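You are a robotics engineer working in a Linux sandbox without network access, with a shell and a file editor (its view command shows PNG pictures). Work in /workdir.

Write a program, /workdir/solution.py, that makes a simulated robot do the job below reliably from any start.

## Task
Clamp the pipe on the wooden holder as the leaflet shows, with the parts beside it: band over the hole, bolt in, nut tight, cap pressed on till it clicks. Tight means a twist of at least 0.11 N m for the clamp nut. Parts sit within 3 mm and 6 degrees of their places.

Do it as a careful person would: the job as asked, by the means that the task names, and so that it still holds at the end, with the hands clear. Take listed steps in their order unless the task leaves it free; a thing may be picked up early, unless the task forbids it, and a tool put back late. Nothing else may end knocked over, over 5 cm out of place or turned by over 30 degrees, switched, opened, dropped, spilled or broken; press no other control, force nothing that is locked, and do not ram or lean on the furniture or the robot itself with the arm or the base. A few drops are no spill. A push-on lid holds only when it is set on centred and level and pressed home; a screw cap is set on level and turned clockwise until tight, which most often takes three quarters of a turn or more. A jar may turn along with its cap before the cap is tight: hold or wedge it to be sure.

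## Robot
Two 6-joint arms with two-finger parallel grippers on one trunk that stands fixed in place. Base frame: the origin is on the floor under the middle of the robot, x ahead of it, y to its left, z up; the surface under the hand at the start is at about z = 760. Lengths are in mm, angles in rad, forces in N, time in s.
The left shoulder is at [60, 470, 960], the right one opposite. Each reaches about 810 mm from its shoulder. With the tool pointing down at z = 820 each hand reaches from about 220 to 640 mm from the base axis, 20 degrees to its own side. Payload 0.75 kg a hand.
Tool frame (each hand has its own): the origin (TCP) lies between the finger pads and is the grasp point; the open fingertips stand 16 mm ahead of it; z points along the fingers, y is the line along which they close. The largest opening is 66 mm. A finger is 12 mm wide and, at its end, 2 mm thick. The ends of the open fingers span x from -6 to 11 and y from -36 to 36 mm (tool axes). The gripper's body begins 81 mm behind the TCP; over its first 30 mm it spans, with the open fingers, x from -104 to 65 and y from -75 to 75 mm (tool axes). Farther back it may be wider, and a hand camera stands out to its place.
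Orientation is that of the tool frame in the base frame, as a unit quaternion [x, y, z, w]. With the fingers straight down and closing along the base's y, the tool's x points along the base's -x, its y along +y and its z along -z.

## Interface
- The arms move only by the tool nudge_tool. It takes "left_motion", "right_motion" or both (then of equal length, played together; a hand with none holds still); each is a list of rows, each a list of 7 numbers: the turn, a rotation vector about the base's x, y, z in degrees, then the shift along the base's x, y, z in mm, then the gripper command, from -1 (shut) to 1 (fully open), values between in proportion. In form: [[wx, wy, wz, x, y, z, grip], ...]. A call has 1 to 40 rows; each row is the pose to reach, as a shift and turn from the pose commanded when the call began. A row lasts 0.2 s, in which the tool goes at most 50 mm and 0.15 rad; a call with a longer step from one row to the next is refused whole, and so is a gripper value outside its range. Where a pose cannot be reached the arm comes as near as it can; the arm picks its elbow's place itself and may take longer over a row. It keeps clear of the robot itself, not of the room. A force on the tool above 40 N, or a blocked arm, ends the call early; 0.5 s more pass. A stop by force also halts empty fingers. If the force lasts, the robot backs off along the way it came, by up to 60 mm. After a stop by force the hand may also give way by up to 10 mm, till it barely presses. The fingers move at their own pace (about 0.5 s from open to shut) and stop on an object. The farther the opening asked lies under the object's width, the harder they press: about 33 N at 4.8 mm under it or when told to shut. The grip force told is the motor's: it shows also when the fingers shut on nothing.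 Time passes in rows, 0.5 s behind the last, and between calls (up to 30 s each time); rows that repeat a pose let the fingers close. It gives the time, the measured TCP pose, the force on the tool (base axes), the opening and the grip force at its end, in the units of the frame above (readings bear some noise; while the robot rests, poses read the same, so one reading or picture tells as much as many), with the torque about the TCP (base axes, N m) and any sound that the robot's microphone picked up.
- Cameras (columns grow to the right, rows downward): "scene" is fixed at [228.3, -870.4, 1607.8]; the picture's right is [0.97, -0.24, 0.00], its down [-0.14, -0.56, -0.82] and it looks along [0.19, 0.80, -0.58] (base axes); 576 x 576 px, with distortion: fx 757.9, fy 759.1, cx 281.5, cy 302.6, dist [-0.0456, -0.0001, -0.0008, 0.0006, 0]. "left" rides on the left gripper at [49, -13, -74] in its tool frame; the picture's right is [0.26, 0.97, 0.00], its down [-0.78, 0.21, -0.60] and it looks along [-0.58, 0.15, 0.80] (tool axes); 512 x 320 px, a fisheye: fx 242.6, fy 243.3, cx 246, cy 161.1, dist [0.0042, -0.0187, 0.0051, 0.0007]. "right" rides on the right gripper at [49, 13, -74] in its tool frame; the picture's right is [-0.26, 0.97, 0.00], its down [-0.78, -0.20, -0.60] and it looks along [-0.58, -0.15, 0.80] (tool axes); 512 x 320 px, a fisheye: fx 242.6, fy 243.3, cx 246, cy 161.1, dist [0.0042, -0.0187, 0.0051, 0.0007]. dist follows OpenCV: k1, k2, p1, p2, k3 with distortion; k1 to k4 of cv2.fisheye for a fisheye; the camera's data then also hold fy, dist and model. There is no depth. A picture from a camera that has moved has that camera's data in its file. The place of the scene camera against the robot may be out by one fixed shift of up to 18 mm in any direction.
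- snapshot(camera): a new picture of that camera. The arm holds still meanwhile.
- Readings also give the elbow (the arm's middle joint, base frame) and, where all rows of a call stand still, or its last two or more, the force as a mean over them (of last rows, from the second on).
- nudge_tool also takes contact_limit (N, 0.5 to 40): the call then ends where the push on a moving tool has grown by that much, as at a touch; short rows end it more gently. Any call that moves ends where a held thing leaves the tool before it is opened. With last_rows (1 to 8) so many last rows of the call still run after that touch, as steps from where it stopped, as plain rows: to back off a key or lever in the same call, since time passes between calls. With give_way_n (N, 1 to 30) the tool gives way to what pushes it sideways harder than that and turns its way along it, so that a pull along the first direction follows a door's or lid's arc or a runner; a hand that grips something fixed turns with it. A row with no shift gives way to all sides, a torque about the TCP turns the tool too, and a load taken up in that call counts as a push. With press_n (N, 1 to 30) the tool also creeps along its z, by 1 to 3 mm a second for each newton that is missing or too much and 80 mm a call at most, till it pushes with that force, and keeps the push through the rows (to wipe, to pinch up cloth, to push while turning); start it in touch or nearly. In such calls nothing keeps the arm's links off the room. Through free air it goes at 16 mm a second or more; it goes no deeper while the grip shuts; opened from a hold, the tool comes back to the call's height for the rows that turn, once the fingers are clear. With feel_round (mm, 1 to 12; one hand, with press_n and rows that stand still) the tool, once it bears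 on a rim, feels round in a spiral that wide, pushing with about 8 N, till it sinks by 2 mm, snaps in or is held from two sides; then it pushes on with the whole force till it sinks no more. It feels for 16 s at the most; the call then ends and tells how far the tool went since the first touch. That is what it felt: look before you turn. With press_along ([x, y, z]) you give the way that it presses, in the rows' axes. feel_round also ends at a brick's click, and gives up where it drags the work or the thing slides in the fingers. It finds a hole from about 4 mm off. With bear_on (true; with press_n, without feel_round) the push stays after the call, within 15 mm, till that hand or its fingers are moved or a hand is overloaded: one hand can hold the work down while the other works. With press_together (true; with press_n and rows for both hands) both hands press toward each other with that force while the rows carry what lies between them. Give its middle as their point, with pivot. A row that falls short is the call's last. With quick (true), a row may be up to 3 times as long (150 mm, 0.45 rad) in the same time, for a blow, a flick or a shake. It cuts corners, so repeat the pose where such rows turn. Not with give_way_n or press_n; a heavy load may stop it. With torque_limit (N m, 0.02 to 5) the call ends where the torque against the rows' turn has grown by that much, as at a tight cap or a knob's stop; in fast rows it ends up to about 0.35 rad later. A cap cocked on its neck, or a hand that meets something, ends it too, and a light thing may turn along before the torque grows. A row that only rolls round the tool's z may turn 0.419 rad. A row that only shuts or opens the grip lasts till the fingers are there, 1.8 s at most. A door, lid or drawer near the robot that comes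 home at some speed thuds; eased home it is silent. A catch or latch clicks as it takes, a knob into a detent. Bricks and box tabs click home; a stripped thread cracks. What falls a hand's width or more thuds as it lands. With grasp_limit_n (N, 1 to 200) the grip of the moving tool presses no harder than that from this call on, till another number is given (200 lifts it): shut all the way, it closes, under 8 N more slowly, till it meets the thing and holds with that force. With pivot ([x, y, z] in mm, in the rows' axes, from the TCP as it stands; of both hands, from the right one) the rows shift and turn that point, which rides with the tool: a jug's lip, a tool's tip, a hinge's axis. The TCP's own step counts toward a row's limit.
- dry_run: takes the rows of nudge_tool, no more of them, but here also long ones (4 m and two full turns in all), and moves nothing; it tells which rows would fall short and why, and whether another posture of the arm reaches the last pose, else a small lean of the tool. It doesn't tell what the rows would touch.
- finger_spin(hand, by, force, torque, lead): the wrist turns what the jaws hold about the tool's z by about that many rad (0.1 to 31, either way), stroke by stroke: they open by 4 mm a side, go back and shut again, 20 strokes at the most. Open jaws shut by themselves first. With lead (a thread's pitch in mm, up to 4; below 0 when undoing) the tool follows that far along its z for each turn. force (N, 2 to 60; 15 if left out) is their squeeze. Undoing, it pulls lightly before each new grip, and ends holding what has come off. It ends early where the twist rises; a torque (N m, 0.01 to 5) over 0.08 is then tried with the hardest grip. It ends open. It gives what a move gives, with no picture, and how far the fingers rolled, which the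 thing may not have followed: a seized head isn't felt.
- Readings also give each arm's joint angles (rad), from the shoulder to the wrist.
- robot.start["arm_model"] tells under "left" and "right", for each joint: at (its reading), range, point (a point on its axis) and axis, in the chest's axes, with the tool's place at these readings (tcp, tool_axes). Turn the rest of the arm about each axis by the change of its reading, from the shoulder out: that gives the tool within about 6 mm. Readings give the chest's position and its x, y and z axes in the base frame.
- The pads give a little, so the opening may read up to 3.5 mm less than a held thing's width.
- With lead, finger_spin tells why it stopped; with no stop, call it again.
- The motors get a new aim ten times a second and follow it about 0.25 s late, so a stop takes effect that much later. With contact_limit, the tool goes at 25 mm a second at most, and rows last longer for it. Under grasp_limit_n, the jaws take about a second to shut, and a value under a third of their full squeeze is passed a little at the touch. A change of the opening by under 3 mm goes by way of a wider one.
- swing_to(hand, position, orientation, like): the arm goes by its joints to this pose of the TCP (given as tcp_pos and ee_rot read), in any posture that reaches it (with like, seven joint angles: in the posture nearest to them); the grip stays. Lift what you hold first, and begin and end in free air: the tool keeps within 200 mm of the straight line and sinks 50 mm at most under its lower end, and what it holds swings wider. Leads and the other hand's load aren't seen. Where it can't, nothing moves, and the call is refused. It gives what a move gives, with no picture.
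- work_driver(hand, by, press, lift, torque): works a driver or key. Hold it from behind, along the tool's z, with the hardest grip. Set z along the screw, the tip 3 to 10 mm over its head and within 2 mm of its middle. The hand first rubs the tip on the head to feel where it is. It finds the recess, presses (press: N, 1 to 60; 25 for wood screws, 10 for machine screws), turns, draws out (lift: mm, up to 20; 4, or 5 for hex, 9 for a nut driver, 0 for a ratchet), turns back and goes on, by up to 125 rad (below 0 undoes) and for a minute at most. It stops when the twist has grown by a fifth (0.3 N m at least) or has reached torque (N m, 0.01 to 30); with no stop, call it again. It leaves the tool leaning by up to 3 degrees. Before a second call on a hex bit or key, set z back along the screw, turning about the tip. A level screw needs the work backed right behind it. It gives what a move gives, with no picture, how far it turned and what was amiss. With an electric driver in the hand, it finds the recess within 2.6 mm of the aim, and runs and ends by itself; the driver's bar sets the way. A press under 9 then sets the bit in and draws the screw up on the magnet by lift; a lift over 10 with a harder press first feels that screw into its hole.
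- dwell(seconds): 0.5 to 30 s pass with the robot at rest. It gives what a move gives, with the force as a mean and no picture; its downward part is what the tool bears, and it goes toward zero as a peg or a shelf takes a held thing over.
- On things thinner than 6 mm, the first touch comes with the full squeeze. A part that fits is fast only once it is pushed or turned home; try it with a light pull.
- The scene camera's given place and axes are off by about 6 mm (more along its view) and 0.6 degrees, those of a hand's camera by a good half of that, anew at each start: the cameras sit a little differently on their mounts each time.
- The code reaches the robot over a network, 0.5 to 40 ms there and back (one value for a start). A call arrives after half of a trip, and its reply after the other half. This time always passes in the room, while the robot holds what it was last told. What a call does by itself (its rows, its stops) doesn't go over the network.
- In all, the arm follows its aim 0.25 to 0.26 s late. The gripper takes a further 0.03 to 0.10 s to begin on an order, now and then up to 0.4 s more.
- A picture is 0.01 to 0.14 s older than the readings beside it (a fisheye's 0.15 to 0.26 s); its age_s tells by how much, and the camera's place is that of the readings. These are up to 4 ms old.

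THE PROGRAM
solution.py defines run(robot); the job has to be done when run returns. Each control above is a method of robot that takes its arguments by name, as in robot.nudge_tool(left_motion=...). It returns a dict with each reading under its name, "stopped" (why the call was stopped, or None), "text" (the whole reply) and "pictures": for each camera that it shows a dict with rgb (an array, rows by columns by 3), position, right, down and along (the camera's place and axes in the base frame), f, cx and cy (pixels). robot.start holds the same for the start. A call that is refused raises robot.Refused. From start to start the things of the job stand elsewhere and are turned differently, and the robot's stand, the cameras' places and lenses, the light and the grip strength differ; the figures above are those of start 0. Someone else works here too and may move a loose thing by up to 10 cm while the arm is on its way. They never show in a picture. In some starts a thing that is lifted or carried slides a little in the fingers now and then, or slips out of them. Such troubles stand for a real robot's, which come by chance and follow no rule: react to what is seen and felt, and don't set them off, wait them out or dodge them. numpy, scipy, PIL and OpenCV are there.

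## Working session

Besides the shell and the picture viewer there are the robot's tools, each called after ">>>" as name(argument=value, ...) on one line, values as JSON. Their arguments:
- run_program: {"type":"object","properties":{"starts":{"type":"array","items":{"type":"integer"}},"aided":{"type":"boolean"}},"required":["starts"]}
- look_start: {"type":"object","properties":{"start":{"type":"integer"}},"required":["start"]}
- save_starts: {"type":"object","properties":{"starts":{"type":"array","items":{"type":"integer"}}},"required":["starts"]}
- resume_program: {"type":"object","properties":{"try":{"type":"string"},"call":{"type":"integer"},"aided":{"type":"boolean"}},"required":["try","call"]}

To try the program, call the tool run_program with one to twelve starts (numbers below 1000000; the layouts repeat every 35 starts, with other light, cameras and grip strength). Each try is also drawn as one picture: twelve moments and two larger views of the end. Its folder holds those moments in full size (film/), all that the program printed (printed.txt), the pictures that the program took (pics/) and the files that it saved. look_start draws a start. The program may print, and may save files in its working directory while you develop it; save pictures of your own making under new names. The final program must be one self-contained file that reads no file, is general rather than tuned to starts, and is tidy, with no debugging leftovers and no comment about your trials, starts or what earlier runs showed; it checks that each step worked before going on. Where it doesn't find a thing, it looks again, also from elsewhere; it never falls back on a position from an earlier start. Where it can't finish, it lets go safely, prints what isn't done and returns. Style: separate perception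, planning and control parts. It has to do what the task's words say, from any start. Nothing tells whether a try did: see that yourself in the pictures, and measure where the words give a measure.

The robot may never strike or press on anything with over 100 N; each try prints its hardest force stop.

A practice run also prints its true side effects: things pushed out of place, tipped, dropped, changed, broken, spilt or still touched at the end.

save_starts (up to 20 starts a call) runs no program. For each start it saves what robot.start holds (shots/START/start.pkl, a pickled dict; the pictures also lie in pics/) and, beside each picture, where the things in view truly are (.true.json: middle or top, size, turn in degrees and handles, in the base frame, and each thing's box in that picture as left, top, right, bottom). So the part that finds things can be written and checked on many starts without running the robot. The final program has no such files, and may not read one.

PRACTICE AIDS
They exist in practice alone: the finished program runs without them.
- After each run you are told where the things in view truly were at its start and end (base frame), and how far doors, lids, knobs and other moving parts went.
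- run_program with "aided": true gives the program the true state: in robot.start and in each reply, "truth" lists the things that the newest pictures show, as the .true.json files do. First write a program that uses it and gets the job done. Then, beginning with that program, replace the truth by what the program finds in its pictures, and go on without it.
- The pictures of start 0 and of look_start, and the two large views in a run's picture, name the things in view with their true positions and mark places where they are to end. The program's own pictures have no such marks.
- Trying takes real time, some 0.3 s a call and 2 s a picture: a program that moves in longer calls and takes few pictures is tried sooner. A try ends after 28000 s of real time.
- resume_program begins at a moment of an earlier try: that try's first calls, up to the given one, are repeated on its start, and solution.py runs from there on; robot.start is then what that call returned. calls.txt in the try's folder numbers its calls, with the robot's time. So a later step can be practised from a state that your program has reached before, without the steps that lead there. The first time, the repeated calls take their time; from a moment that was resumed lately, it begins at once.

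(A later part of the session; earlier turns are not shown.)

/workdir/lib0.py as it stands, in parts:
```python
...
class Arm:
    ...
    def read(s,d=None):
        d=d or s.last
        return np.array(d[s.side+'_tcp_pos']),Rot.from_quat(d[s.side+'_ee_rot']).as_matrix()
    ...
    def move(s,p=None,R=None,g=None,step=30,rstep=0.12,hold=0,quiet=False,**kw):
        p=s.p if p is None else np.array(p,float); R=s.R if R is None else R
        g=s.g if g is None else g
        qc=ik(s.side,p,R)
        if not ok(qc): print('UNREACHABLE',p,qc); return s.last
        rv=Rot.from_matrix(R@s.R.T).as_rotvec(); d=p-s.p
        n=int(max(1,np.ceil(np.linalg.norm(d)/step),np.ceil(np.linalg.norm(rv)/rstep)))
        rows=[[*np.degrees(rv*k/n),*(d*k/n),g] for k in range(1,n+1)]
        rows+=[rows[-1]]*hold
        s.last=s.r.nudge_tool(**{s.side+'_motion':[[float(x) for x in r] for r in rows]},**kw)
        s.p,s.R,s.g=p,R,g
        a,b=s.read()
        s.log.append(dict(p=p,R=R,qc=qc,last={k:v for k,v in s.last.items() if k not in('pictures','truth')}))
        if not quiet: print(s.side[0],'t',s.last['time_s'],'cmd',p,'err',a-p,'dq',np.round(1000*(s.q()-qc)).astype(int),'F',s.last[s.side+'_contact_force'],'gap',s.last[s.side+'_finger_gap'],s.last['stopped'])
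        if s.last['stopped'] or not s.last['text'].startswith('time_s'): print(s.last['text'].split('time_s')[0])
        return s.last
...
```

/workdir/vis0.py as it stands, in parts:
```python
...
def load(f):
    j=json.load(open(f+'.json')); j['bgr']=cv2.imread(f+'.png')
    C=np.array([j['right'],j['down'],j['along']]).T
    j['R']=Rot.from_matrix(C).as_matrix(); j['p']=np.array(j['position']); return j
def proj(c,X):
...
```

View /workdir/tmp/a.png

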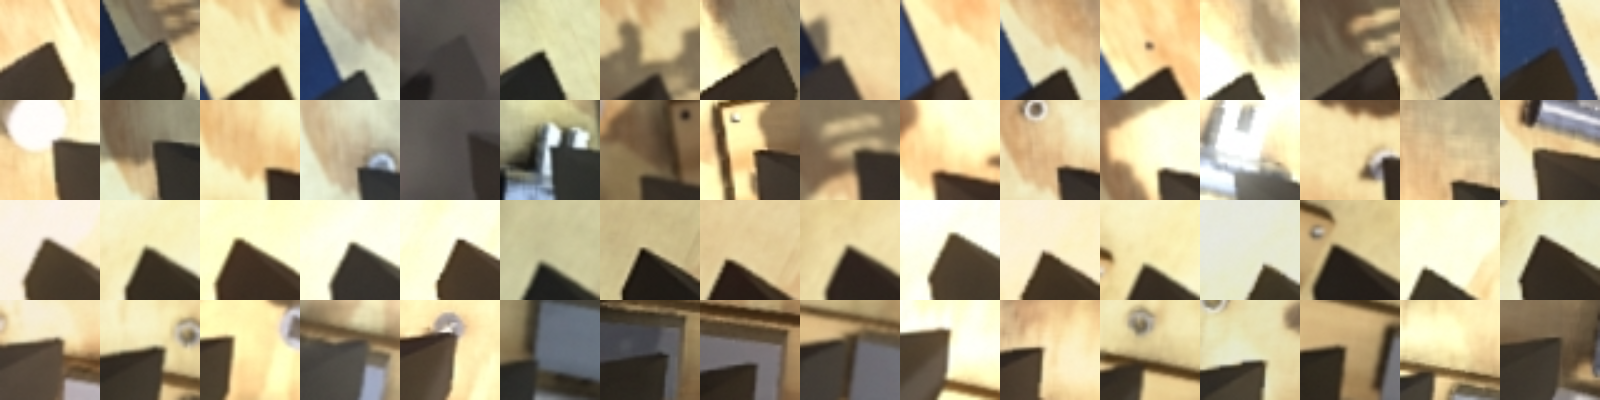

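```bash
mkdir -p /workdir/src; cd /workdir; cat > src/a_geometry.py <<'EOF'
"""Clamp the pipe on the wooden holder: band over the hole, bolt in, nut tight, cap on.

The program has five parts: geometry, perception, planning, control and the job itself.
Lengths are in mm and angles in rad unless a name says degrees; poses are 4 x 4 matrices.
"""
import cv2
import numpy as np
from scipy.spatial.transform import Rotation

# ======================================================================================
# Geometry
# ======================================================================================

X, Y, Z = np.eye(3)
DEG = np.pi / 180


def unit(v):
    v = np.asarray(v, float)
    return v / (np.linalg.norm(v, axis=-1, keepdims=True) + 1e-12)


def turn(rotvec):
    return cv2.Rodrigues(np.asarray(rotvec, float))[0]


def rotvec_of(rot):
    return Rotation.from_matrix(rot).as_rotvec()


def pose(pos=(0, 0, 0), rot=None):
    t = np.eye(4)
    t[:3, 3] = pos
    if rot is not None:
        t[:3, :3] = rot
    return t


def spin(axis, angle):
    return pose(rot=turn(np.asarray(axis, float) * angle))


def inverse(t):
    return pose(-t[:3, :3].T @ t[:3, 3], t[:3, :3].T)


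def apply(t, points):
    return np.asarray(points, float) @ t[:3, :3].T + t[:3, 3]


def twist_pose(d):
    """The pose of a small motion given as (shift, rotation vector)."""
    return pose(d[:3], turn(d[3:]))


def twist_of(t):
    return np.r_[t[:3, 3], rotvec_of(t[:3, :3])]


def skew(v):
    return np.array([[0, -v[2], v[1]], [v[2], 0, -v[0]], [-v[1], v[0], 0]])


def adjoint(t):
    """Carries a small motion from the frame t into the frame that t is given in."""
    rot = t[:3, :3]
    return np.block([[rot, skew(t[:3, 3]) @ rot], [np.zeros((3, 3)), rot]])


def spread(shift, degrees):
    """Covariance of a pose from its standard deviations in mm and degrees."""
    return np.diag(np.r_[np.ones(3) * shift, np.ones(3) * degrees * DEG] ** 2)


def carried(t, cov):
    a = adjoint(t)
    return a @ cov @ a.T


def wrap(angle, period=2 * np.pi):
    return (angle + period / 2) % period - period / 2


def yaw_of(t):
    return np.arctan2(t[1, 0] - t[0, 1], t[0, 0] + t[1, 1])


def frame_along(axis):
    """A rotation whose z is the given axis."""
    z = unit(axis)
    x = unit(np.cross(Y if abs(z[1]) < 0.9 else -Z, z))
    return np.array([x, np.cross(z, x), z]).T


def slerp(a, b, s):
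    """The pose at the share s of the straight way from a to b."""
    rot = turn(s * rotvec_of(b[:3, :3] @ a[:3, :3].T)) @ a[:3, :3]
    return pose(a[:3, 3] + s * (b[:3, 3] - a[:3, 3]), rot)

EOF
cat > src/b_fit.py <<'EOF'

# ======================================================================================
# Perception: solids, pictures, and the fit of a solid's edges to a picture
# ======================================================================================

PLAIN, PALE, DARK = 0, 1, 2   # an edge's inner side: anything, greyer than wood, darker


def along_line(a, b, step):
    n = max(1, int(round(np.linalg.norm(b - a) / step)))
    return a + np.outer((np.arange(n) + 0.5) / n, b - a), np.tile(unit(b - a), (n, 1))


class Prism:
    """A convex outline in x, y drawn out from z0 to z1, and set at a pose."""

    def __init__(self, outline, z0, z1, at=None, kind=PLAIN, step=4.0, weight=1.0, skip=()):
        self.at = np.eye(4) if at is None else at
        self.kind, self.weight = kind, weight
        outline = np.asarray(outline, float)
        n = len(outline)
        low, high = (apply(self.at, np.c_[outline, np.full(n, z)]) for z in (z0, z1))
        up = self.at[:3, 2]
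        sides = unit(np.cross(np.roll(low, -1, 0) - low, up))
        self.normals = np.vstack([sides, -up, up])
        self.offsets = np.einsum('ij,ij->i', self.normals, np.vstack([low, low[0], high[0]]))
        self.lines = []
        for i in range(n):
            j = (i + 1) % n
            for a, b, faces in ((low[i], low[j], (i, n)), (high[i], high[j], (i, n + 1)),
                                (low[j], high[j], (i, j))):
                if not set(faces) & set(skip):
                    self.lines.append((along_line(a, b, step), faces))

    def edges(self, eye):
        facing = self.normals @ eye > self.offsets
        for (points, tangents), (f, g) in self.lines:
            if facing[f] or facing[g]:
                outward = np.tile(unit(self.normals[f] + self.normals[g]), (len(points), 1))
                outline = facing[f] != facing[g]
                yield points, tangents, outward, self.kind if outline else PLAIN, \
                    self.weight * (1.0 if outline else 0.6)

    def hides(self, points, eye, margin):
        start = points @ self.normals.T - self.offsets - margin
        rate = (eye - points) @ self.normals.T
        at = -start / np.where(np.abs(rate) < 1e-9, 1e-9, rate)
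        enter = np.where(rate < 0, at, 0).max(1)
        leave = np.where(rate >= 0, at, 1).min(1)
        return np.maximum(enter, 0) < np.minimum(leave, 1)


def box(x, y, z, **style):
    return Prism([(x[0], y[0]), (x[1], y[0]), (x[1], y[1]), (x[0], y[1])], *z, **style)


class Cylinder:
    """A round solid along the z of a pose; rims tells which of its two ends show as edges."""

    def __init__(self, radius, z0, z1, at=None, kind=PLAIN, step=4.0, weight=1.0,
                 rims=(True, True), sides=True):
        self.at = np.eye(4) if at is None else at
        self.radius, self.ends, self.rims, self.sides = radius, (z0, z1), rims, sides
        self.kind, self.step, self.weight = kind, step, weight

    def edges(self, eye):
        rot, r = self.at[:3, :3], self.radius
        e = apply(inverse(self.at), eye)
        towards, far = np.arctan2(e[1], e[0]), np.hypot(e[0], e[1])
        half = np.arccos(min(1.0, r / far))
        if self.sides and far > r:
            for a in (towards - half, towards + half):
                out = np.array([np.cos(a), np.sin(a), 0])
                points, tangents = along_line(r * out + self.ends[0] * Z,
                                              r * out + self.ends[1] * Z, self.step)
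                yield apply(self.at, points), tangents @ rot.T, \
                    np.tile(rot @ out, (len(points), 1)), self.kind, self.weight
        a = np.linspace(0, 2 * np.pi, max(12, int(2 * np.pi * r / self.step)), endpoint=False)
        out = np.c_[np.cos(a), np.sin(a), 0 * a]
        near = np.abs(wrap(a - towards)) < half
        for z, sign, shown in zip(self.ends, (-1, 1), self.rims):
            facing = sign * (e[2] - z) > 0
            groups = ((~near, True), (near, False)) if facing else ((near, True),)
            for chosen, outline in groups if shown else ():
                o = out[chosen]
                yield apply(self.at, r * o + z * Z), np.cross(Z, o) @ rot.T, \
                    unit(o + sign * Z) @ rot.T, self.kind if outline else PLAIN, \
                    self.weight * (1.0 if outline else 0.6)

    def hides(self, points, eye, margin):
        back = inverse(self.at)
        p = apply(back, points)
        d = apply(back, eye) - p
        a = (d[:, :2] ** 2).sum(1) + 1e-9
        b = (p[:, :2] * d[:, :2]).sum(1)
        root = b * b - a * ((p[:, :2] ** 2).sum(1) - (self.radius + margin) ** 2)
        s = np.sqrt(np.maximum(root, 0))
        dz = np.where(np.abs(d[:, 2]) < 1e-9, 1e-9, d[:, 2])
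        t0, t1 = (self.ends[0] - margin - p[:, 2]) / dz, (self.ends[1] + margin - p[:, 2]) / dz
        enter = np.maximum.reduce([(-b - s) / a, np.minimum(t0, t1), 0 * a])
        leave = np.minimum.reduce([(-b + s) / a, np.maximum(t0, t1), 1 + 0 * a])
        return (root > 0) & (enter < leave)


class Stroke:
    """Edges that hide nothing: lines through corners, with the inner side on their left."""

    def __init__(self, corners, normal, kind=PLAIN, step=2.0, weight=1.0):
        corners, self.normal = np.asarray(corners, float), np.asarray(normal, float)
        parts = [along_line(a, b, step) for a, b in zip(corners, corners[1:])]
        self.points, self.tangents = (np.vstack(p) for p in zip(*parts))
        self.kind, self.weight = kind, weight

    def edges(self, eye):
        yield self.points, self.tangents, np.cross(self.tangents, self.normal), \
            self.kind, self.weight

    def hides(self, points, eye, margin):
        return np.zeros(len(points), bool)


class Edges:
    """The edge points of some solids that an eye sees; others are (pose, solids) in the way."""

    def __init__(self, solids, eye, others=()):
        found = [e for s in solids if s.weight for e in s.edges(eye) if len(e[0])]
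        self.points, self.tangents, self.outward = (
            np.vstack([e[i] for e in found]) for i in range(3))
        self.kinds, self.weights = (
            np.concatenate([np.full(len(e[0]), e[i]) for e in found]) for i in (3, 4))
        hidden = np.zeros(len(self.points), bool)
        for solid in solids:
            hidden |= solid.hides(self.points, eye, -0.25)
        for at, things in others:
            back = inverse(at)
            points, other_eye = apply(back, self.points), apply(back, eye)
            for solid in things:
                hidden |= solid.hides(points, other_eye, 1.0)
        self.keep(~hidden)

    def keep(self, chosen):
        for name in ('points', 'tangents', 'outward', 'kinds', 'weights'):
            setattr(self, name, getattr(self, name)[chosen])


class Picture:
    """A camera's picture with its lens, its colour features and the pixels that can be used."""

    DIRECTIONS = 16

    def __init__(self, data):
        self.rgb = np.asarray(data['rgb'])
        self.focal = np.array([data['f'], data.get('fy', data['f'])])
        self.centre = np.array([data['cx'], data['cy']])
        self.dist = np.asarray(data.get('dist', np.zeros(5)), float)
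        self.fisheye = data.get('model') == 'fisheye'
        axes = np.array([data['right'], data['down'], data['along']], float).T
        self.told = pose(data['position'], Rotation.from_matrix(axes).as_matrix())
        smooth = cv2.GaussianBlur(self.rgb.astype(np.float32), (0, 0), 0.6)
        r, g, b = cv2.split(smooth)
        self.light = np.sqrt((r + g + b) / 765 + 0.01)
        self.grey = (b - (r + g) / 2) / (b + (r + g) / 2 + 30)
        self.features = cv2.merge([self.light, 1.3 * self.grey, (r - g) / (r + g + 30)])
        rows, cols = np.indices(r.shape)
        self.usable = np.ones(r.shape, np.uint8)
        if self.fisheye:
            self.usable[np.hypot(cols - self.centre[0], rows - self.centre[1]) > 256] = 0
        self.usable[[0, 1, -2, -1]] = 0
        self.usable[:, [0, 1, -2, -1]] = 0
        self._maps = {}

    def project(self, p):
        k = self.dist
        if self.fisheye:
            r = np.hypot(p[..., 0], p[..., 1]) + 1e-9
            t = np.arctan2(r, p[..., 2])
            s = t * t
            scale = t * (1 + s * (k[0] + s * (k[1] + s * (k[2] + s * k[3])))) / r
        else:
            depth = np.maximum(p[..., 2], 1e-3)
            s = np.minimum((p[..., 0] ** 2 + p[..., 1] ** 2) / depth ** 2, 1.0)
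            scale = (1 + s * (k[0] + s * k[1])) / depth
        return self.centre + self.focal * p[..., :2] * scale[..., None]

    def rays(self, pixels):
        m = (np.asarray(pixels, float) - self.centre) / self.focal
        d = np.linalg.norm(m, axis=-1, keepdims=True) + 1e-12
        t, k = d, self.dist
        for _ in range(6):
            s = t * t
            t = d / (1 + s * (k[0] + s * (k[1] + self.fisheye * s * (k[2] + s * k[3]))))
        angle = t if self.fisheye else np.arctan(t)
        return np.concatenate([np.sin(angle) * m / d, np.cos(angle)], -1)

    def index(self, pixels):
        h, w = self.usable.shape
        return np.clip(pixels[..., 1] + 0.5, 0, h - 1).astype(int), \
            np.clip(pixels[..., 0] + 0.5, 0, w - 1).astype(int)

    def shows(self, pixels):
        return self.usable[self.index(pixels)] > 0

    def sample(self, image, pixels):
        grid = np.atleast_3d(pixels.astype(np.float32).T).T if pixels.ndim < 3 else \
            pixels.astype(np.float32)
        found = cv2.remap(image, grid.reshape(-1, pixels.shape[-2], 2), None, cv2.INTER_LINEAR,
                          borderMode=cv2.BORDER_REPLICATE)
        return found.reshape(pixels.shape[:-1] + image.shape[2:])

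    def edge_maps(self, kind, reach):
        """How much each pixel looks like an edge of this kind, for each outward direction."""
        if (kind, reach) not in self._maps:
            if reach:
                disc = cv2.getStructuringElement(cv2.MORPH_ELLIPSE, (2 * reach + 1,) * 2)
                maps = [cv2.GaussianBlur(cv2.dilate(m, disc), (0, 0), 0.6 * reach)
                        for m in self.edge_maps(kind, 0)]
            else:
                gx, gy = (cv2.Sobel(self.features, -1, *d, scale=0.25) for d in ((1, 0), (0, 1)))
                maps = []
                for a in np.arange(self.DIRECTIONS) * 2 * np.pi / self.DIRECTIONS:
                    c, s = np.float32(np.cos(a)), np.float32(np.sin(a))
                    across = np.sqrt(np.square(c * gy - s * gx) @ np.ones(3, np.float32))
                    g = np.maximum(contrast(c * gx + s * gy, kind) - 0.9 * across, 0)
                    maps.append(g / (g + 0.06) * self.usable)
            self._maps[kind, reach] = np.array(maps, np.float32)
        return self._maps[kind, reach]


def contrast(change, kind):
    """How well a change of the features from inside to outside suits an edge's kind."""
    size = np.sqrt(np.square(change) @ np.ones(3, np.float32))
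    if kind == PALE:
        return np.clip(0.6 * size - 0.9 * change[..., 1], 0, None)
    if kind == DARK:
        return np.where(change[..., 0] > 0, size, 0)
    return size


class Fit:
    """Where a thing stands in a camera's frame, and how well the picture bears that out."""

    def __init__(self, at, info, pull, support, count):
        self.at, self.info, self.pull = at, info, pull
        self.support, self.count = support, count


def linearise(picture, edges, at):
    """Pixels, outward pixel normals, and how the pixels move with the thing's own motion."""
    rot = at[:3, :3]
    p = apply(at, edges.points)
    pixels = picture.project(p)
    by_shift = np.stack([(picture.project(p + 0.05 * axis) - pixels) / 0.05 for axis in rot.T], -1)
    by_turn = np.cross(edges.points[:, None], by_shift)
    tangent = np.einsum('nij,nj->ni', by_shift, edges.tangents)
    normals = unit(tangent[:, ::-1] * (1, -1))
    outward = np.einsum('nij,nj,ni->n', by_shift, edges.outward, normals)
    return pixels, normals * np.where(outward < 0, -1, 1)[:, None], \
        np.concatenate([by_shift, by_turn], -1)


def edge_scores(picture, edges, pixels, normals, reach):
    """The mean edge response for each of many placings of the same edge points."""
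    bins = np.round(np.arctan2(normals[..., 1], normals[..., 0]) / (2 * np.pi)
                    * picture.DIRECTIONS).astype(int) % picture.DIRECTIONS
    rows, cols = picture.index(pixels)
    bins = np.broadcast_to(bins, rows.shape)
    response = np.zeros(rows.shape, np.float32)
    for kind in np.unique(edges.kinds):
        i = edges.kinds == kind
        response[..., i] = picture.edge_maps(kind, reach)[bins[..., i], rows[..., i], cols[..., i]]
    response[picture.usable[rows, cols] == 0] = 0.2 + 0.025 * reach
    return response @ edges.weights / edges.weights.sum()


def search(picture, solids, at, cov, others=(), tries=2500, keep=3):
    """The few poses within the given uncertainty that best suit the picture's edges."""
    edges = Edges(solids, inverse(at)[:3, 3], others)
    if len(edges.points) < 4:
        return [at]
    rng = np.random.default_rng(0)
    edges.keep(rng.permutation(len(edges.points))[:160])
    pixels, normals, motion = linearise(picture, edges, at)
    root = np.linalg.cholesky(cov + 1e-12 * np.eye(6))
    motion = (motion @ root).reshape(-1, 6)
    size = np.sqrt((motion ** 2).sum() / len(pixels))
    guesses = 1.2 * rng.standard_normal((tries, 6))
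    guesses[0] = 0
    _, gains, axes = np.linalg.svd(motion / np.sqrt(len(pixels)), full_matrices=False)
    for reach in [r for r in (6, 3) if r < size / 2] + [1, 1]:
        moved = pixels + (guesses @ motion.T).reshape(len(guesses), -1, 2)
        scores = edge_scores(picture, edges, moved, normals, reach) - 0.004 * (guesses ** 2).sum(1)
        best = guesses[np.argsort(-scores)[:40]]
        width = np.minimum(0.5, 0.6 * reach / gains)
        guesses = np.vstack([best, np.repeat(best, 30, 0)
                             + (rng.standard_normal((1200, 6)) * width) @ axes])
    chosen = []
    for guess in best:
        if all(np.linalg.norm(gains * (axes @ (guess - c))) > 2.5 for c in chosen):
            chosen.append(guess)
    return [at @ twist_pose(root @ c) for c in chosen[:keep]]


def edge_candidates(picture, edges, pixels, normals, reach):
    """Offsets along each normal at which the picture has an edge, and their strengths."""
    steps = np.arange(-reach - 1, reach + 1.01, 0.5)
    line = pixels[:, None] + steps[:, None] * normals[:, None]
    side = (normals[:, ::-1] * (1, -1))[:, None]
    profile = sum(picture.sample(picture.features, line + s * side) for s in (-1, 0, 1)) / 3
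    change = profile[:, 3:] - profile[:, :-3]
    strength = np.zeros(change.shape[:2])
    for kind in np.unique(edges.kinds):
        strength[edges.kinds == kind] = contrast(change[edges.kinds == kind], kind)
    before, here, after = strength[:, :-2], strength[:, 1:-1], strength[:, 2:]
    peak = (here >= before) & (here > after) & (here > 0.012)
    offsets = steps[2:-3] + 0.25 + 0.25 * (after - before) / np.maximum(
        2 * here - before - after, 1e-6) * peak
    return offsets, peak * here / (here + 0.05)


def refine(picture, solids, at, prior, cov, others=()):
    """Robust least squares of the edge offsets, starting from at and held by the prior."""
    weight_of_prior = np.linalg.inv(cov + 1e-12 * np.eye(6))
    fit = Fit(prior, np.zeros((6, 6)), np.zeros(6), 0.0, 0)
    for widths in ((2.5, 2.0, 1.5), (1.2, 1.0, 0.8), (0.7, 0.7, 0.7)):
        edges = Edges(solids, inverse(at)[:3, 3], others)
        edges.keep(picture.shows(picture.project(apply(at, edges.points))))
        if len(edges.points) < 6:
            return fit
        pixels, normals, motion = linearise(picture, edges, at)
        rate = np.einsum('ni,nij->nj', normals, motion)
        offsets, strength = edge_candidates(picture, edges, pixels, normals, 5)
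        away = twist_of(inverse(prior) @ at)
        step, each = np.zeros(6), np.arange(len(pixels))
        for width in widths:
            miss = offsets - (rate @ step)[:, None]
            belief = strength / (1 + (miss / (1.6 * width)) ** 2) ** 2
            best = belief.argmax(1)
            weights = belief[each, best] * edges.weights / 0.8
            info = rate.T @ (rate * weights[:, None])
            pull = rate.T @ (weights * offsets[each, best])
            step = np.linalg.solve(info + weight_of_prior, pull - weight_of_prior @ away)
        at = at @ twist_pose(step)
        support = belief[each, best] @ edges.weights / edges.weights.sum()
        fit = Fit(at, info, pull - info @ step, support, len(pixels))
    return fit


def locate(picture, solids, prior, cov, others=(), **how):
    """The best fit of the solids near a prior pose; cov is in the thing's own frame."""
    weight_of_prior = np.linalg.inv(cov + 1e-12 * np.eye(6))

    def merit(fit):
        away = twist_of(inverse(prior) @ fit.at)
        return (fit.support - 0.2) * fit.count ** 0.5 - 0.03 * away @ weight_of_prior @ away

    return max((refine(picture, solids, at, prior, cov, others)
                for at in search(picture, solids, prior, cov, others, **how)), key=merit)

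EOF
cat > dev.py <<'EOF'
import glob,json,pickle,os,time
_src=''.join(open(f).read() for f in sorted(glob.glob('/workdir/src/[a-z]_*.py')))
exec(compile(_src,'/workdir/tmp/all.py','exec'))
open('/workdir/tmp/all.py','w').write(_src)
np.set_printoptions(precision=2,suppress=True,linewidth=200)
def loadpic(f):
    j=json.load(open(f+'.json')); j['rgb']=cv2.imread(f+'.png')[...,::-1].copy(); return j
def draw(pic,items,sc=3,crop=None,size=None,label='',rot=True):
    """items: (solids, at, others[, colour])"""
    im=cv2.resize(pic.rgb[...,::-1].copy(),None,fx=sc,fy=sc,interpolation=cv2.INTER_CUBIC);allp=[]
    for it in items:
        e=Edges(it[0],inverse(it[1])[:3,3],it[2]);px=pic.project(apply(it[1],e.points));ok=pic.shows(px);allp.append(px)
        for p,o in zip(px,ok):
            cv2.circle(im,tuple(int(v) for v in ((p+.5)*sc-.5)*16),int(16*1.0),(it[3] if len(it)>3 else (0,0,255)) if o else (120,120,0),-1,cv2.LINE_AA,4)
    if crop is not None:
        c=np.vstack(allp[:1]).mean(0) if crop is True else crop
        im=cv2.getRectSubPix(im,(int(size[0]),int(size[1])),tuple(float(v) for v in np.round((np.array(c)+.5)*sc)+.5))
    if rot: im=im[::-1,::-1].copy()
    cv2.putText(im,label,(3,14),0,0.5,(0,0,0),3);cv2.putText(im,label,(3,14),0,0.5,(0,255,255),1)
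    return im
def sheet(ims,cols,out='/workdir/tmp/a.png'):
    ims=list(ims)
    while len(ims)%cols: ims.append(ims[0]*0)
    cv2.imwrite(out,np.vstack([np.hstack(ims[i:i+cols]) for i in range(0,len(ims),cols)]))
def calibrate_geometry(make,g,free,data,iters=4,verbose=True):
    """data: list of dict(pic,at,prior,cov,others,args); make(g,*args)->solids"""
    for it in range(iters):
        H=np.eye(len(free))*0.3;b=np.zeros(len(free));sup=[]
        for d in data:
            args=d.get('args',());S=make(g,*args);oth=d.get('others',())
            f=refine(d['pic'],S,d['at'],d['prior'],d['cov'],oth);d['at']=f.at;d['fit']=f;sup.append(f.support)
            eye=inverse(f.at)[:3,3];e=Edges(S,eye,oth);e.keep(d['pic'].shows(d['pic'].project(apply(f.at,e.points))))
            px,n,mo=linearise(d['pic'],e,f.at);rate=np.einsum('ni,nij->nj',n,mo)
            off,st=edge_candidates(d['pic'],e,px,n,5);bel=st/(1+(off/(2.5 if it<iters-2 else 1.3))**2)**2;k=bel.argmax(1);i=np.arange(len(k));w=bel[i,k]*e.weights;r=off[i,k]
            J=[]
            for name in free:
                g2=dict(g);g2[name]+=0.002;S2=make(g2,*args)
                P=np.vstack([x[0] for s in S2 if s.weight for x in s.edges(eye)]);P0=np.vstack([x[0] for s in S if s.weight for x in s.edges(eye)])
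                if len(P)!=len(P0): J.append(np.zeros(len(px)));continue
                idx=np.abs(e.points[:,None]-P0[None]).sum(2).argmin(1) if name==free[0] or 'idx' not in d else d['idx'];d['idx']=idx
                J.append(np.einsum('ni,ni->n',d['pic'].project(apply(f.at,P[idx]))-px,n)/0.002)
            d.pop('idx',None)
            J=np.array(J).T;Wp=np.linalg.inv(d['cov']);away=twist_of(inverse(d['prior'])@f.at)
            A=rate.T@(rate*w[:,None])+Wp;B=rate.T@(J*w[:,None]);a=rate.T@(w*r)-Wp@away
            H+=J.T@(J*w[:,None])-B.T@np.linalg.solve(A,B);b+=J.T@(w*r)-B.T@np.linalg.solve(A,a)
        s=np.linalg.solve(H,b)
        for n_,v in zip(free,s): g[n_]+=float(v)
        if verbose: print(it,'sup %.3f'%np.mean(sup),'step %.2f'%np.abs(s).max())
    print(' '.join('%s=%.2f(%.2f)'%(n_,g[n_],v) for n_,v in zip(free,np.sqrt(np.diag(np.linalg.inv(H))))))
    return g
def nominal_mount(side):
    sg=1 if side=='left' else -1
    al=np.array([-0.577,0.153*sg,0.8023]);rt=np.array([0.256*sg,0.9667,0])
    return pose([48.4,-13*sg,-73.6],Rotation.from_matrix(np.array([rt,np.cross(al,rt),al]).T).as_matrix())
EOF
cat > tmp/f3.py <<'EOF'
import sys; sys.path.insert(0,'/workdir')
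from dev import *
g=dict(xf=7.5,xb=-1.7,zt=16,bb=-17,fy=6,fx=17.5,oy=6,ox=-12,t=0.6,y0=0)
def make(g,gap):
    S=[]
    for s in (-1,1):
        y=s*(gap/2+g['y0']);
        S.append(Stroke([(g['xf'],y,g['zt']),(g['xb'],y,g['zt']),(g['bb'],y,-50)],(0,-s*-s,0),DARK,2.0))
    return S
# silhouettes only: outward directions set by hand
class L:
    def __init__(s,a,b,out,step=2.0): s.p,s.t=along_line(np.array(a,float),np.array(b,float),step); s.o=np.tile(out,(len(s.p),1)).astype(float); s.weight=1
    def edges(s,eye): yield s.p,s.t,s.o,DARK,1.0
    def hides(s,p,e,m): return np.zeros(len(p),bool)
def make(g,gap):
    S=[]
    for s in (-1,1):
        y=s*(gap/2+g['y0'])
        S.append(L((g['xf']-1,y,g['zt']),(g['xb']+1,y,g['zt']),(0,-s,0),1.0))
        S.append(L((g['xb'],y,g['zt']),(g['bb'],y,-50),(0,-s,0),2.5))
        S.append(L((g['xf'],y+s*g['t'],g['zt']),(g['fx'],y+s*g['oy'],-20),(0,s,1),2.0))
    return S
g.update(fx=13.5,oy=16)
data=[]
for s in list(range(0,20))+list(range(21,35)):
    st=pickle.load(open(f'shots/{s}/start.pkl','rb'))
    for side in ('left','right'):
        pic=Picture(st['pictures'][side]);M=nominal_mount(side);pr=inverse(M);cov=carried(M,spread(2.5,0.4))
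        gap=st[side+'_finger_gap'];f=locate(pic,make(g,gap),pr,cov)
        data.append(dict(pic=pic,at=f.at,prior=pr,cov=cov,args=(gap,),M=M));pic._maps={}
sheet([draw(d['pic'],[(make(g,*d['args']),d['at'],())],sc=1.5,rot=False) for d in data[:4]],2)
pickle.dump([d['at'] for d in data],open('tmp/f3.pkl','wb'))
EOF
time python3 tmp/f3.py
```

```text
real	0m34.997s
user	0m34.452s
sys	0m8.100s
```

View /workdir/tmp/a.png

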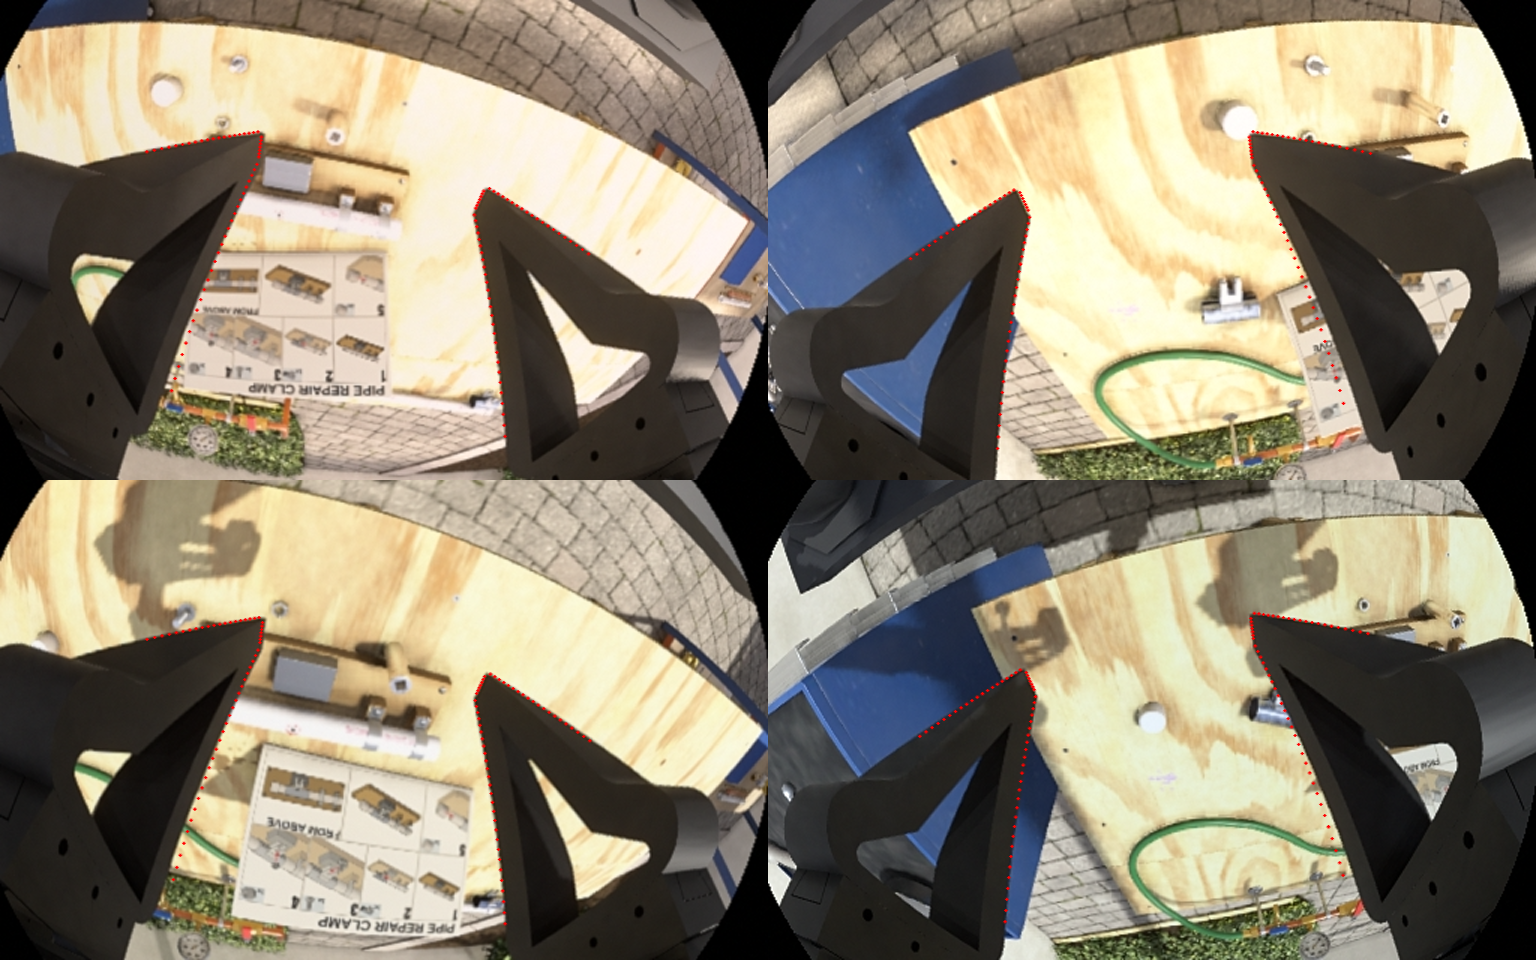

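```bash
cd /workdir; export OMP_NUM_THREADS=1; python3 - <<'EOF'
import re
s=open('tmp/f3.py').read()
s=s.replace("(g['bb'],y,-50)","(g['bb'],y+s*g['by'],-50)").replace("g.update(fx=13.5,oy=16)","g.update(fx=13.5,oy=16,by=4.5,bb=-18)")
s=s[:s.index('sheet(')]+'''
g=calibrate_geometry(make,g,['xf','xb','zt','bb','by','fx','oy','t'],data,iters=7)
sheet([draw(d['pic'],[(make(g,*d['args']),d['at'],())],sc=1.5,rot=False) for d in data[:2]],2)
E=np.array([twist_of(inverse(d['M'])@inverse(d['at'])) for d in data]);E[:,3:]/=DEG
print(E.mean(0),E.std(0));print(E[:12]);print(np.round([d['fit'].support for d in data],2))
f=data[0]['fit'];print(np.sqrt(np.diag(np.linalg.inv(f.info+np.linalg.inv(data[0]['cov']))))*[1,1,1,57,57,57])
'''
open('tmp/f3.py','w').write(s)
EOF
time python3 tmp/f3.py
```

```text
0 sup 0.393 step 2.98
1 sup 0.590 step 4.10
2 sup 0.728 step 1.02
3 sup 0.767 step 0.14
4 sup 0.766 step 0.01
5 sup 0.766 step 0.04
6 sup 0.766 step 0.02
xf=8.16(0.33) xb=-1.16(0.30) zt=16.34(0.30) bb=-24.53(0.46) by=6.29(0.18) fx=15.65(0.35) oy=17.84(0.61) t=2.75(0.50)
[ 0.08  0.13  0.09 -0.    0.03  0.07] [1.86 1.89 3.65 0.17 0.19 0.21]
[[-0.76  2.91 -3.15 -0.09  0.03 -0.04]
 [-0.17  1.47  2.28 -0.02  0.32 -0.03]
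 [-1.36  0.93 -2.39 -0.19  0.25 -0.04]
 [-0.44  2.21 -0.89  0.05 -0.21 -0.09]
 [ 2.25  1.63  2.75 -0.23  0.21  0.16]
 [-2.96 -2.42 -1.53  0.02 -0.1   0.11]
 [-2.1   2.69 -2.15  0.13  0.24  0.01]
 [-0.96 -2.56  0.77  0.27 -0.15  0.4 ]
 [-1.43  2.22  3.5   0.07  0.09  0.02]
 [-1.82  2.34  2.98 -0.22 -0.12 -0.06]
 [ 1.25 -2.25  2.62 -0.12  0.39 -0.07]
 [ 0.67 -0.14  3.73 -0.05  0.38  0.14]]
[0.75 0.77 0.78 0.73 0.81 0.81 0.76 0.75 0.81 0.35 0.75 0.79 0.78 0.71 0.79 0.8  0.74 0.65 0.81 0.73 0.83 0.78 0.79 0.73 0.8  0.76 0.78 0.77 0.83 0.81 0.64 0.77 0.8  0.83 0.79 0.8  0.8  0.71 0.77
 0.75 0.79 0.77 0.74 0.78 0.77 0.73 0.83 0.73 0.81 0.8  0.79 0.71 0.77 0.79 0.79 0.7  0.81 0.79 0.79 0.78 0.78 0.77 0.77 0.79 0.79 0.77 0.79 0.74]
[0.1  0.08 0.25 0.17 0.2  0.14]
real	0m37.233s
user	0m31.075s
sys	0m4.122s
```

```bash
cd /workdir; export OMP_NUM_THREADS=1; cat > src/c_models.py <<'EOF'

# ======================================================================================
# Perception: the shapes of the fingers and of the things of the job
# ======================================================================================

TIP_Z, TIP_X = 16.3, 3.5   # the fingertips' end and their middle, in the tool frame


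def finger_edges(gap):
    """The outline of both fingers as the hand's camera sees it, in the tool frame."""
    strokes = []
    for s in (-1, 1):
        def at(x, out, z):
            return x, s * (gap / 2 + out), z
        strokes += [Stroke([at(7.2, 0, TIP_Z), at(-0.2, 0, TIP_Z)], s * -Z, DARK, 1.0),
                    Stroke([at(-1.16, 0, TIP_Z), at(-24.5, 6.3, -50)], s * -X, DARK, 2.5),
                    Stroke([at(8.16, 2.75, TIP_Z), at(15.65, 17.84, -20)], s * X, DARK, 2.0)]
    return strokes


def mask_fingers(picture, mount, gap):
    """Marks the pixels that the fingers cover as unusable."""
    blade = [(8.2, 0, TIP_Z), (8.2, 2.8, TIP_Z), (-1.2, 0, TIP_Z), (-28, 7.2, -60),
             (20, 6, -40), (19.8, 26.2, -40), (-10, 30, -60)]
    knuckle = [(12 + 13 * np.cos(a), out, -52 + 13 * np.sin(a))
               for a in np.arange(8) * np.pi / 4 for out in (6, 36)]
    root = [(x, out, z) for x, z in ((-27, -58), (18, -58), (18, -80), (-27, -80))
            for out in (7, 45)]
    covered = np.zeros_like(picture.usable)
    for side in (-1, 1):
        for corners in map(np.array, (blade, knuckle, root)):
            corners = (corners + (0, gap / 2, 0)) * (1, side, 1)
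            points = np.vstack([(s * corners[:, None] + (1 - s) * corners).reshape(-1, 3)
                                for s in (0.25, 0.5)])
            pixels = picture.project(apply(inverse(mount), points))
            cv2.fillConvexPoly(covered, cv2.convexHull(np.round(pixels).astype(np.int32)), 1)
    disc = cv2.getStructuringElement(cv2.MORPH_ELLIPSE, (7, 7))
    picture.usable[cv2.dilate(covered, disc) > 0] = 0

EOF
cat >> dev.py <<'EOF'
def handpic(f,gap=66.1,mount=None):
    side='left' if 'left' in os.path.basename(f) else 'right'
    pic=Picture(loadpic(f))
    if mount is None:
        M=nominal_mount(side);mount=inverse(locate(pic,finger_edges(gap),inverse(M),carried(M,spread(2.8,0.3))).at);pic._maps={}
    mask_fingers(pic,mount,gap);pic.mount=mount;pic.side=side
    return pic
EOF
cat > tmp/h1.py <<'EOF'
import sys; sys.path.insert(0,'/workdir')
from dev import *
g=dict(r=13.35,zp=50.3,ye=-79,kx0=-59.8,kx1=-22.2,ky0=-28,ky1=28,kz=37.6,bx0=-62,bx1=34.5,by0=-110,by1=150,bz=18,s1=79.3,s2=129.4,sw=7.5,sx=29,sz=36,rr=6.5,hr=2.2,ri=10.4,yf=150,rf=14)
AY=spin(X,-np.pi/2)
def ring(g,r,n=16):
    a=np.linspace(0,2*np.pi,n+1);x=r*np.cos(a);return np.c_[x,r*np.sin(a),g['zp']+np.sqrt(g['r']**2-x*x)+0.1]
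def make(g):
    A=pose((0,0,g['zp']))@AY
    S=[Cylinder(g['r'],g['ye'],70,A,PALE,4,rims=(True,False)),Cylinder(g['r'],88,121,A,PALE,4,rims=(False,False)),
       box((g['kx0'],g['kx1']),(g['ky0'],g['ky1']),(g['bz'],g['kz']),kind=PALE,step=3),
       box((g['bx0'],g['bx1']),(g['by0'],g['by1']),(0,g['bz']),step=7,weight=0.7),
       Stroke(ring(g,g['rr']),Z,PLAIN,3),Stroke(ring(g,g['hr'],8),Z,DARK,2)]
    for y in (g['s1'],g['s2']):
        S.append(box((-g['sx'],g['sx']),(y-g['sw'],y+g['sw']),(g['bz'],g['sz']),step=4,weight=0.7))
    S.append(Cylinder(g['r'],70,g['yf'],A,weight=0))
    return S
if __name__=='__main__':
  B=pickle.load(open('tmp/ba.pkl','rb'));data=[]
  for k,(R,p) in B.items():
    pic=handpic('runs/005_start0/pics/'+k);at=inverse(pose(p,R));data.append(dict(pic=pic,at=at,prior=at,cov=spread(10,3)))
  free=[k for k in g if k not in('yf','rf','ri','r')]
  g=calibrate_geometry(make,g,free,data,iters=6)
  sheet([draw(d['pic'],[(make(g),d['at'],())],sc=2.5,crop=(256,150),size=(900,560)) for d in [data[i] for i in (1,3,4,7)]],2)
  print([round(d['fit'].support,2) for d in data]);pickle.dump((g,[d['at'] for d in data]),open('tmp/h1.pkl','wb'))
EOF
time python3 tmp/h1.py
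```

```text
0 sup 0.453 step 1.12
1 sup 0.491 step 0.55
2 sup 0.498 step 0.33
3 sup 0.500 step 0.22
4 sup 0.500 step 0.41
5 sup 0.503 step 0.22
zp=49.15(0.37) ye=-78.12(0.38) kx0=-59.23(0.17) kx1=-20.69(0.14) ky0=-28.01(0.20) ky1=27.56(0.19) kz=36.56(0.35) bx0=-61.43(0.21) bx1=34.56(0.33) by0=-109.24(0.44) by1=148.08(0.63) bz=17.12(0.30) s1=77.62(0.30) s2=126.66(0.47) sw=7.67(0.12) sx=29.00(1.83) sz=36.86(0.43) rr=6.52(0.12) hr=1.71(0.16)
[np.float64(0.53), np.float64(0.49), np.float64(0.51), np.float64(0.5), np.float64(0.52), np.float64(0.52), np.float64(0.47), np.float64(0.49), np.float64(0.48)]
real	0m23.854s
user	0m19.211s
sys	0m3.201s
```

View /workdir/tmp/a.png

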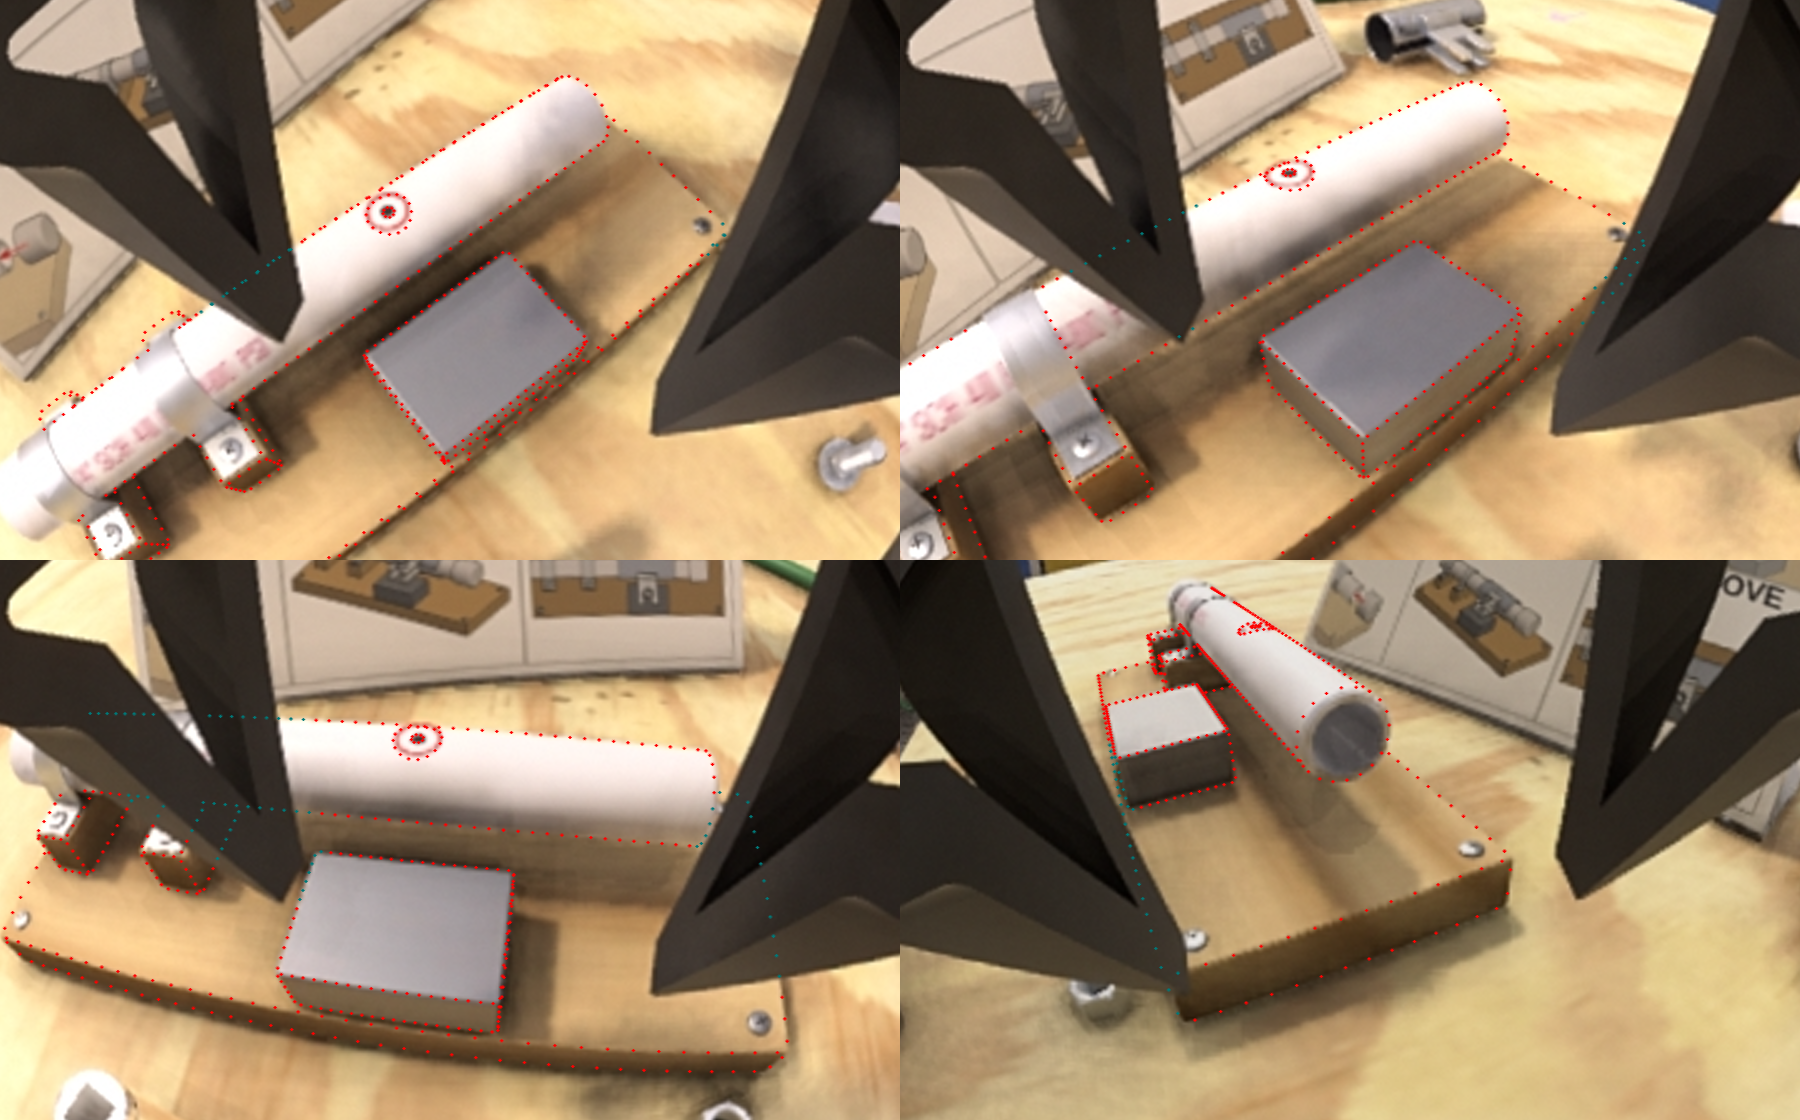

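```bash
cd /workdir; export OMP_NUM_THREADS=1; cat > tmp/h2.py <<'EOF'
import sys; sys.path.insert(0,'/workdir');sys.path.insert(0,'/workdir/tmp')
from dev import *
import h1
g,ats=pickle.load(open('tmp/h1.pkl','rb'))
for k in g: g[k]*=1.0125
g.update(by0=-110.3,by1=150,sd=3.3,sz2=18.6,sxa=-54,sxb=26.5,sya=-102,syb=142,sx=29.5)
def make(g):
    S=h1.make(g)
    a=np.linspace(0,2*np.pi,9)
    for x in (g['sxa'],g['sxb']):
        for y in (g['sya'],g['syb']):
            S.append(Stroke(np.c_[x+g['sd']*np.cos(a),y+g['sd']*np.sin(a),0*a+g['sz2']],Z,PALE,3))
    return S
B=pickle.load(open('tmp/ba.pkl','rb'));data=[]
for k,(R,p) in B.items():
    pic=handpic('runs/005_start0/pics/'+k);at=inverse(pose(p,R));data.append(dict(pic=pic,at=at,prior=at,cov=spread(10,3)))
g=calibrate_geometry(make,g,[k for k in g if k not in('yf','rf','ri','by0','by1')],data,iters=6,verbose=False)
pickle.dump((g,{k:d['at'] for k,d in zip(B,data)}),open('tmp/h2.pkl','wb'))
ims=[]
for f,c in [('005_start0/pics/027_right',(225,165)),('005_start0/pics/023_right',(45,120)),('005_start0/pics/020_right',(70,45)),('003_start0/pics/009_left',(72,45)),('005_start0/pics/008_left',(305,250)),('005_start0/pics/006_left',(218,285))]:
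    im=cv2.imread('runs/'+f+'.png');s=150 if '027' in f else 100
    ims.append(cv2.resize(cv2.getRectSubPix(im,(s,s),c),(520,520),interpolation=cv2.INTER_CUBIC)[::-1,::-1])
sheet(ims,3)
EOF
python3 tmp/h2.py
```

```text
r=13.64(0.05) zp=49.95(0.34) ye=-79.14(0.27) kx0=-59.85(0.16) kx1=-20.79(0.14) ky0=-28.17(0.16) ky1=28.03(0.18) kz=37.03(0.34) bx0=-62.08(0.18) bx1=35.49(0.31) bz=17.41(0.30) s1=78.51(0.25) s2=128.54(0.36) sw=8.33(0.13) sx=28.03(0.15) sz=36.44(0.41) rr=6.65(0.12) hr=1.74(0.16) sd=3.41(0.13) sz2=18.14(0.36) sxa=-53.15(0.25) sxb=26.92(0.40) sya=-101.30(0.27) syb=142.01(0.55)
```

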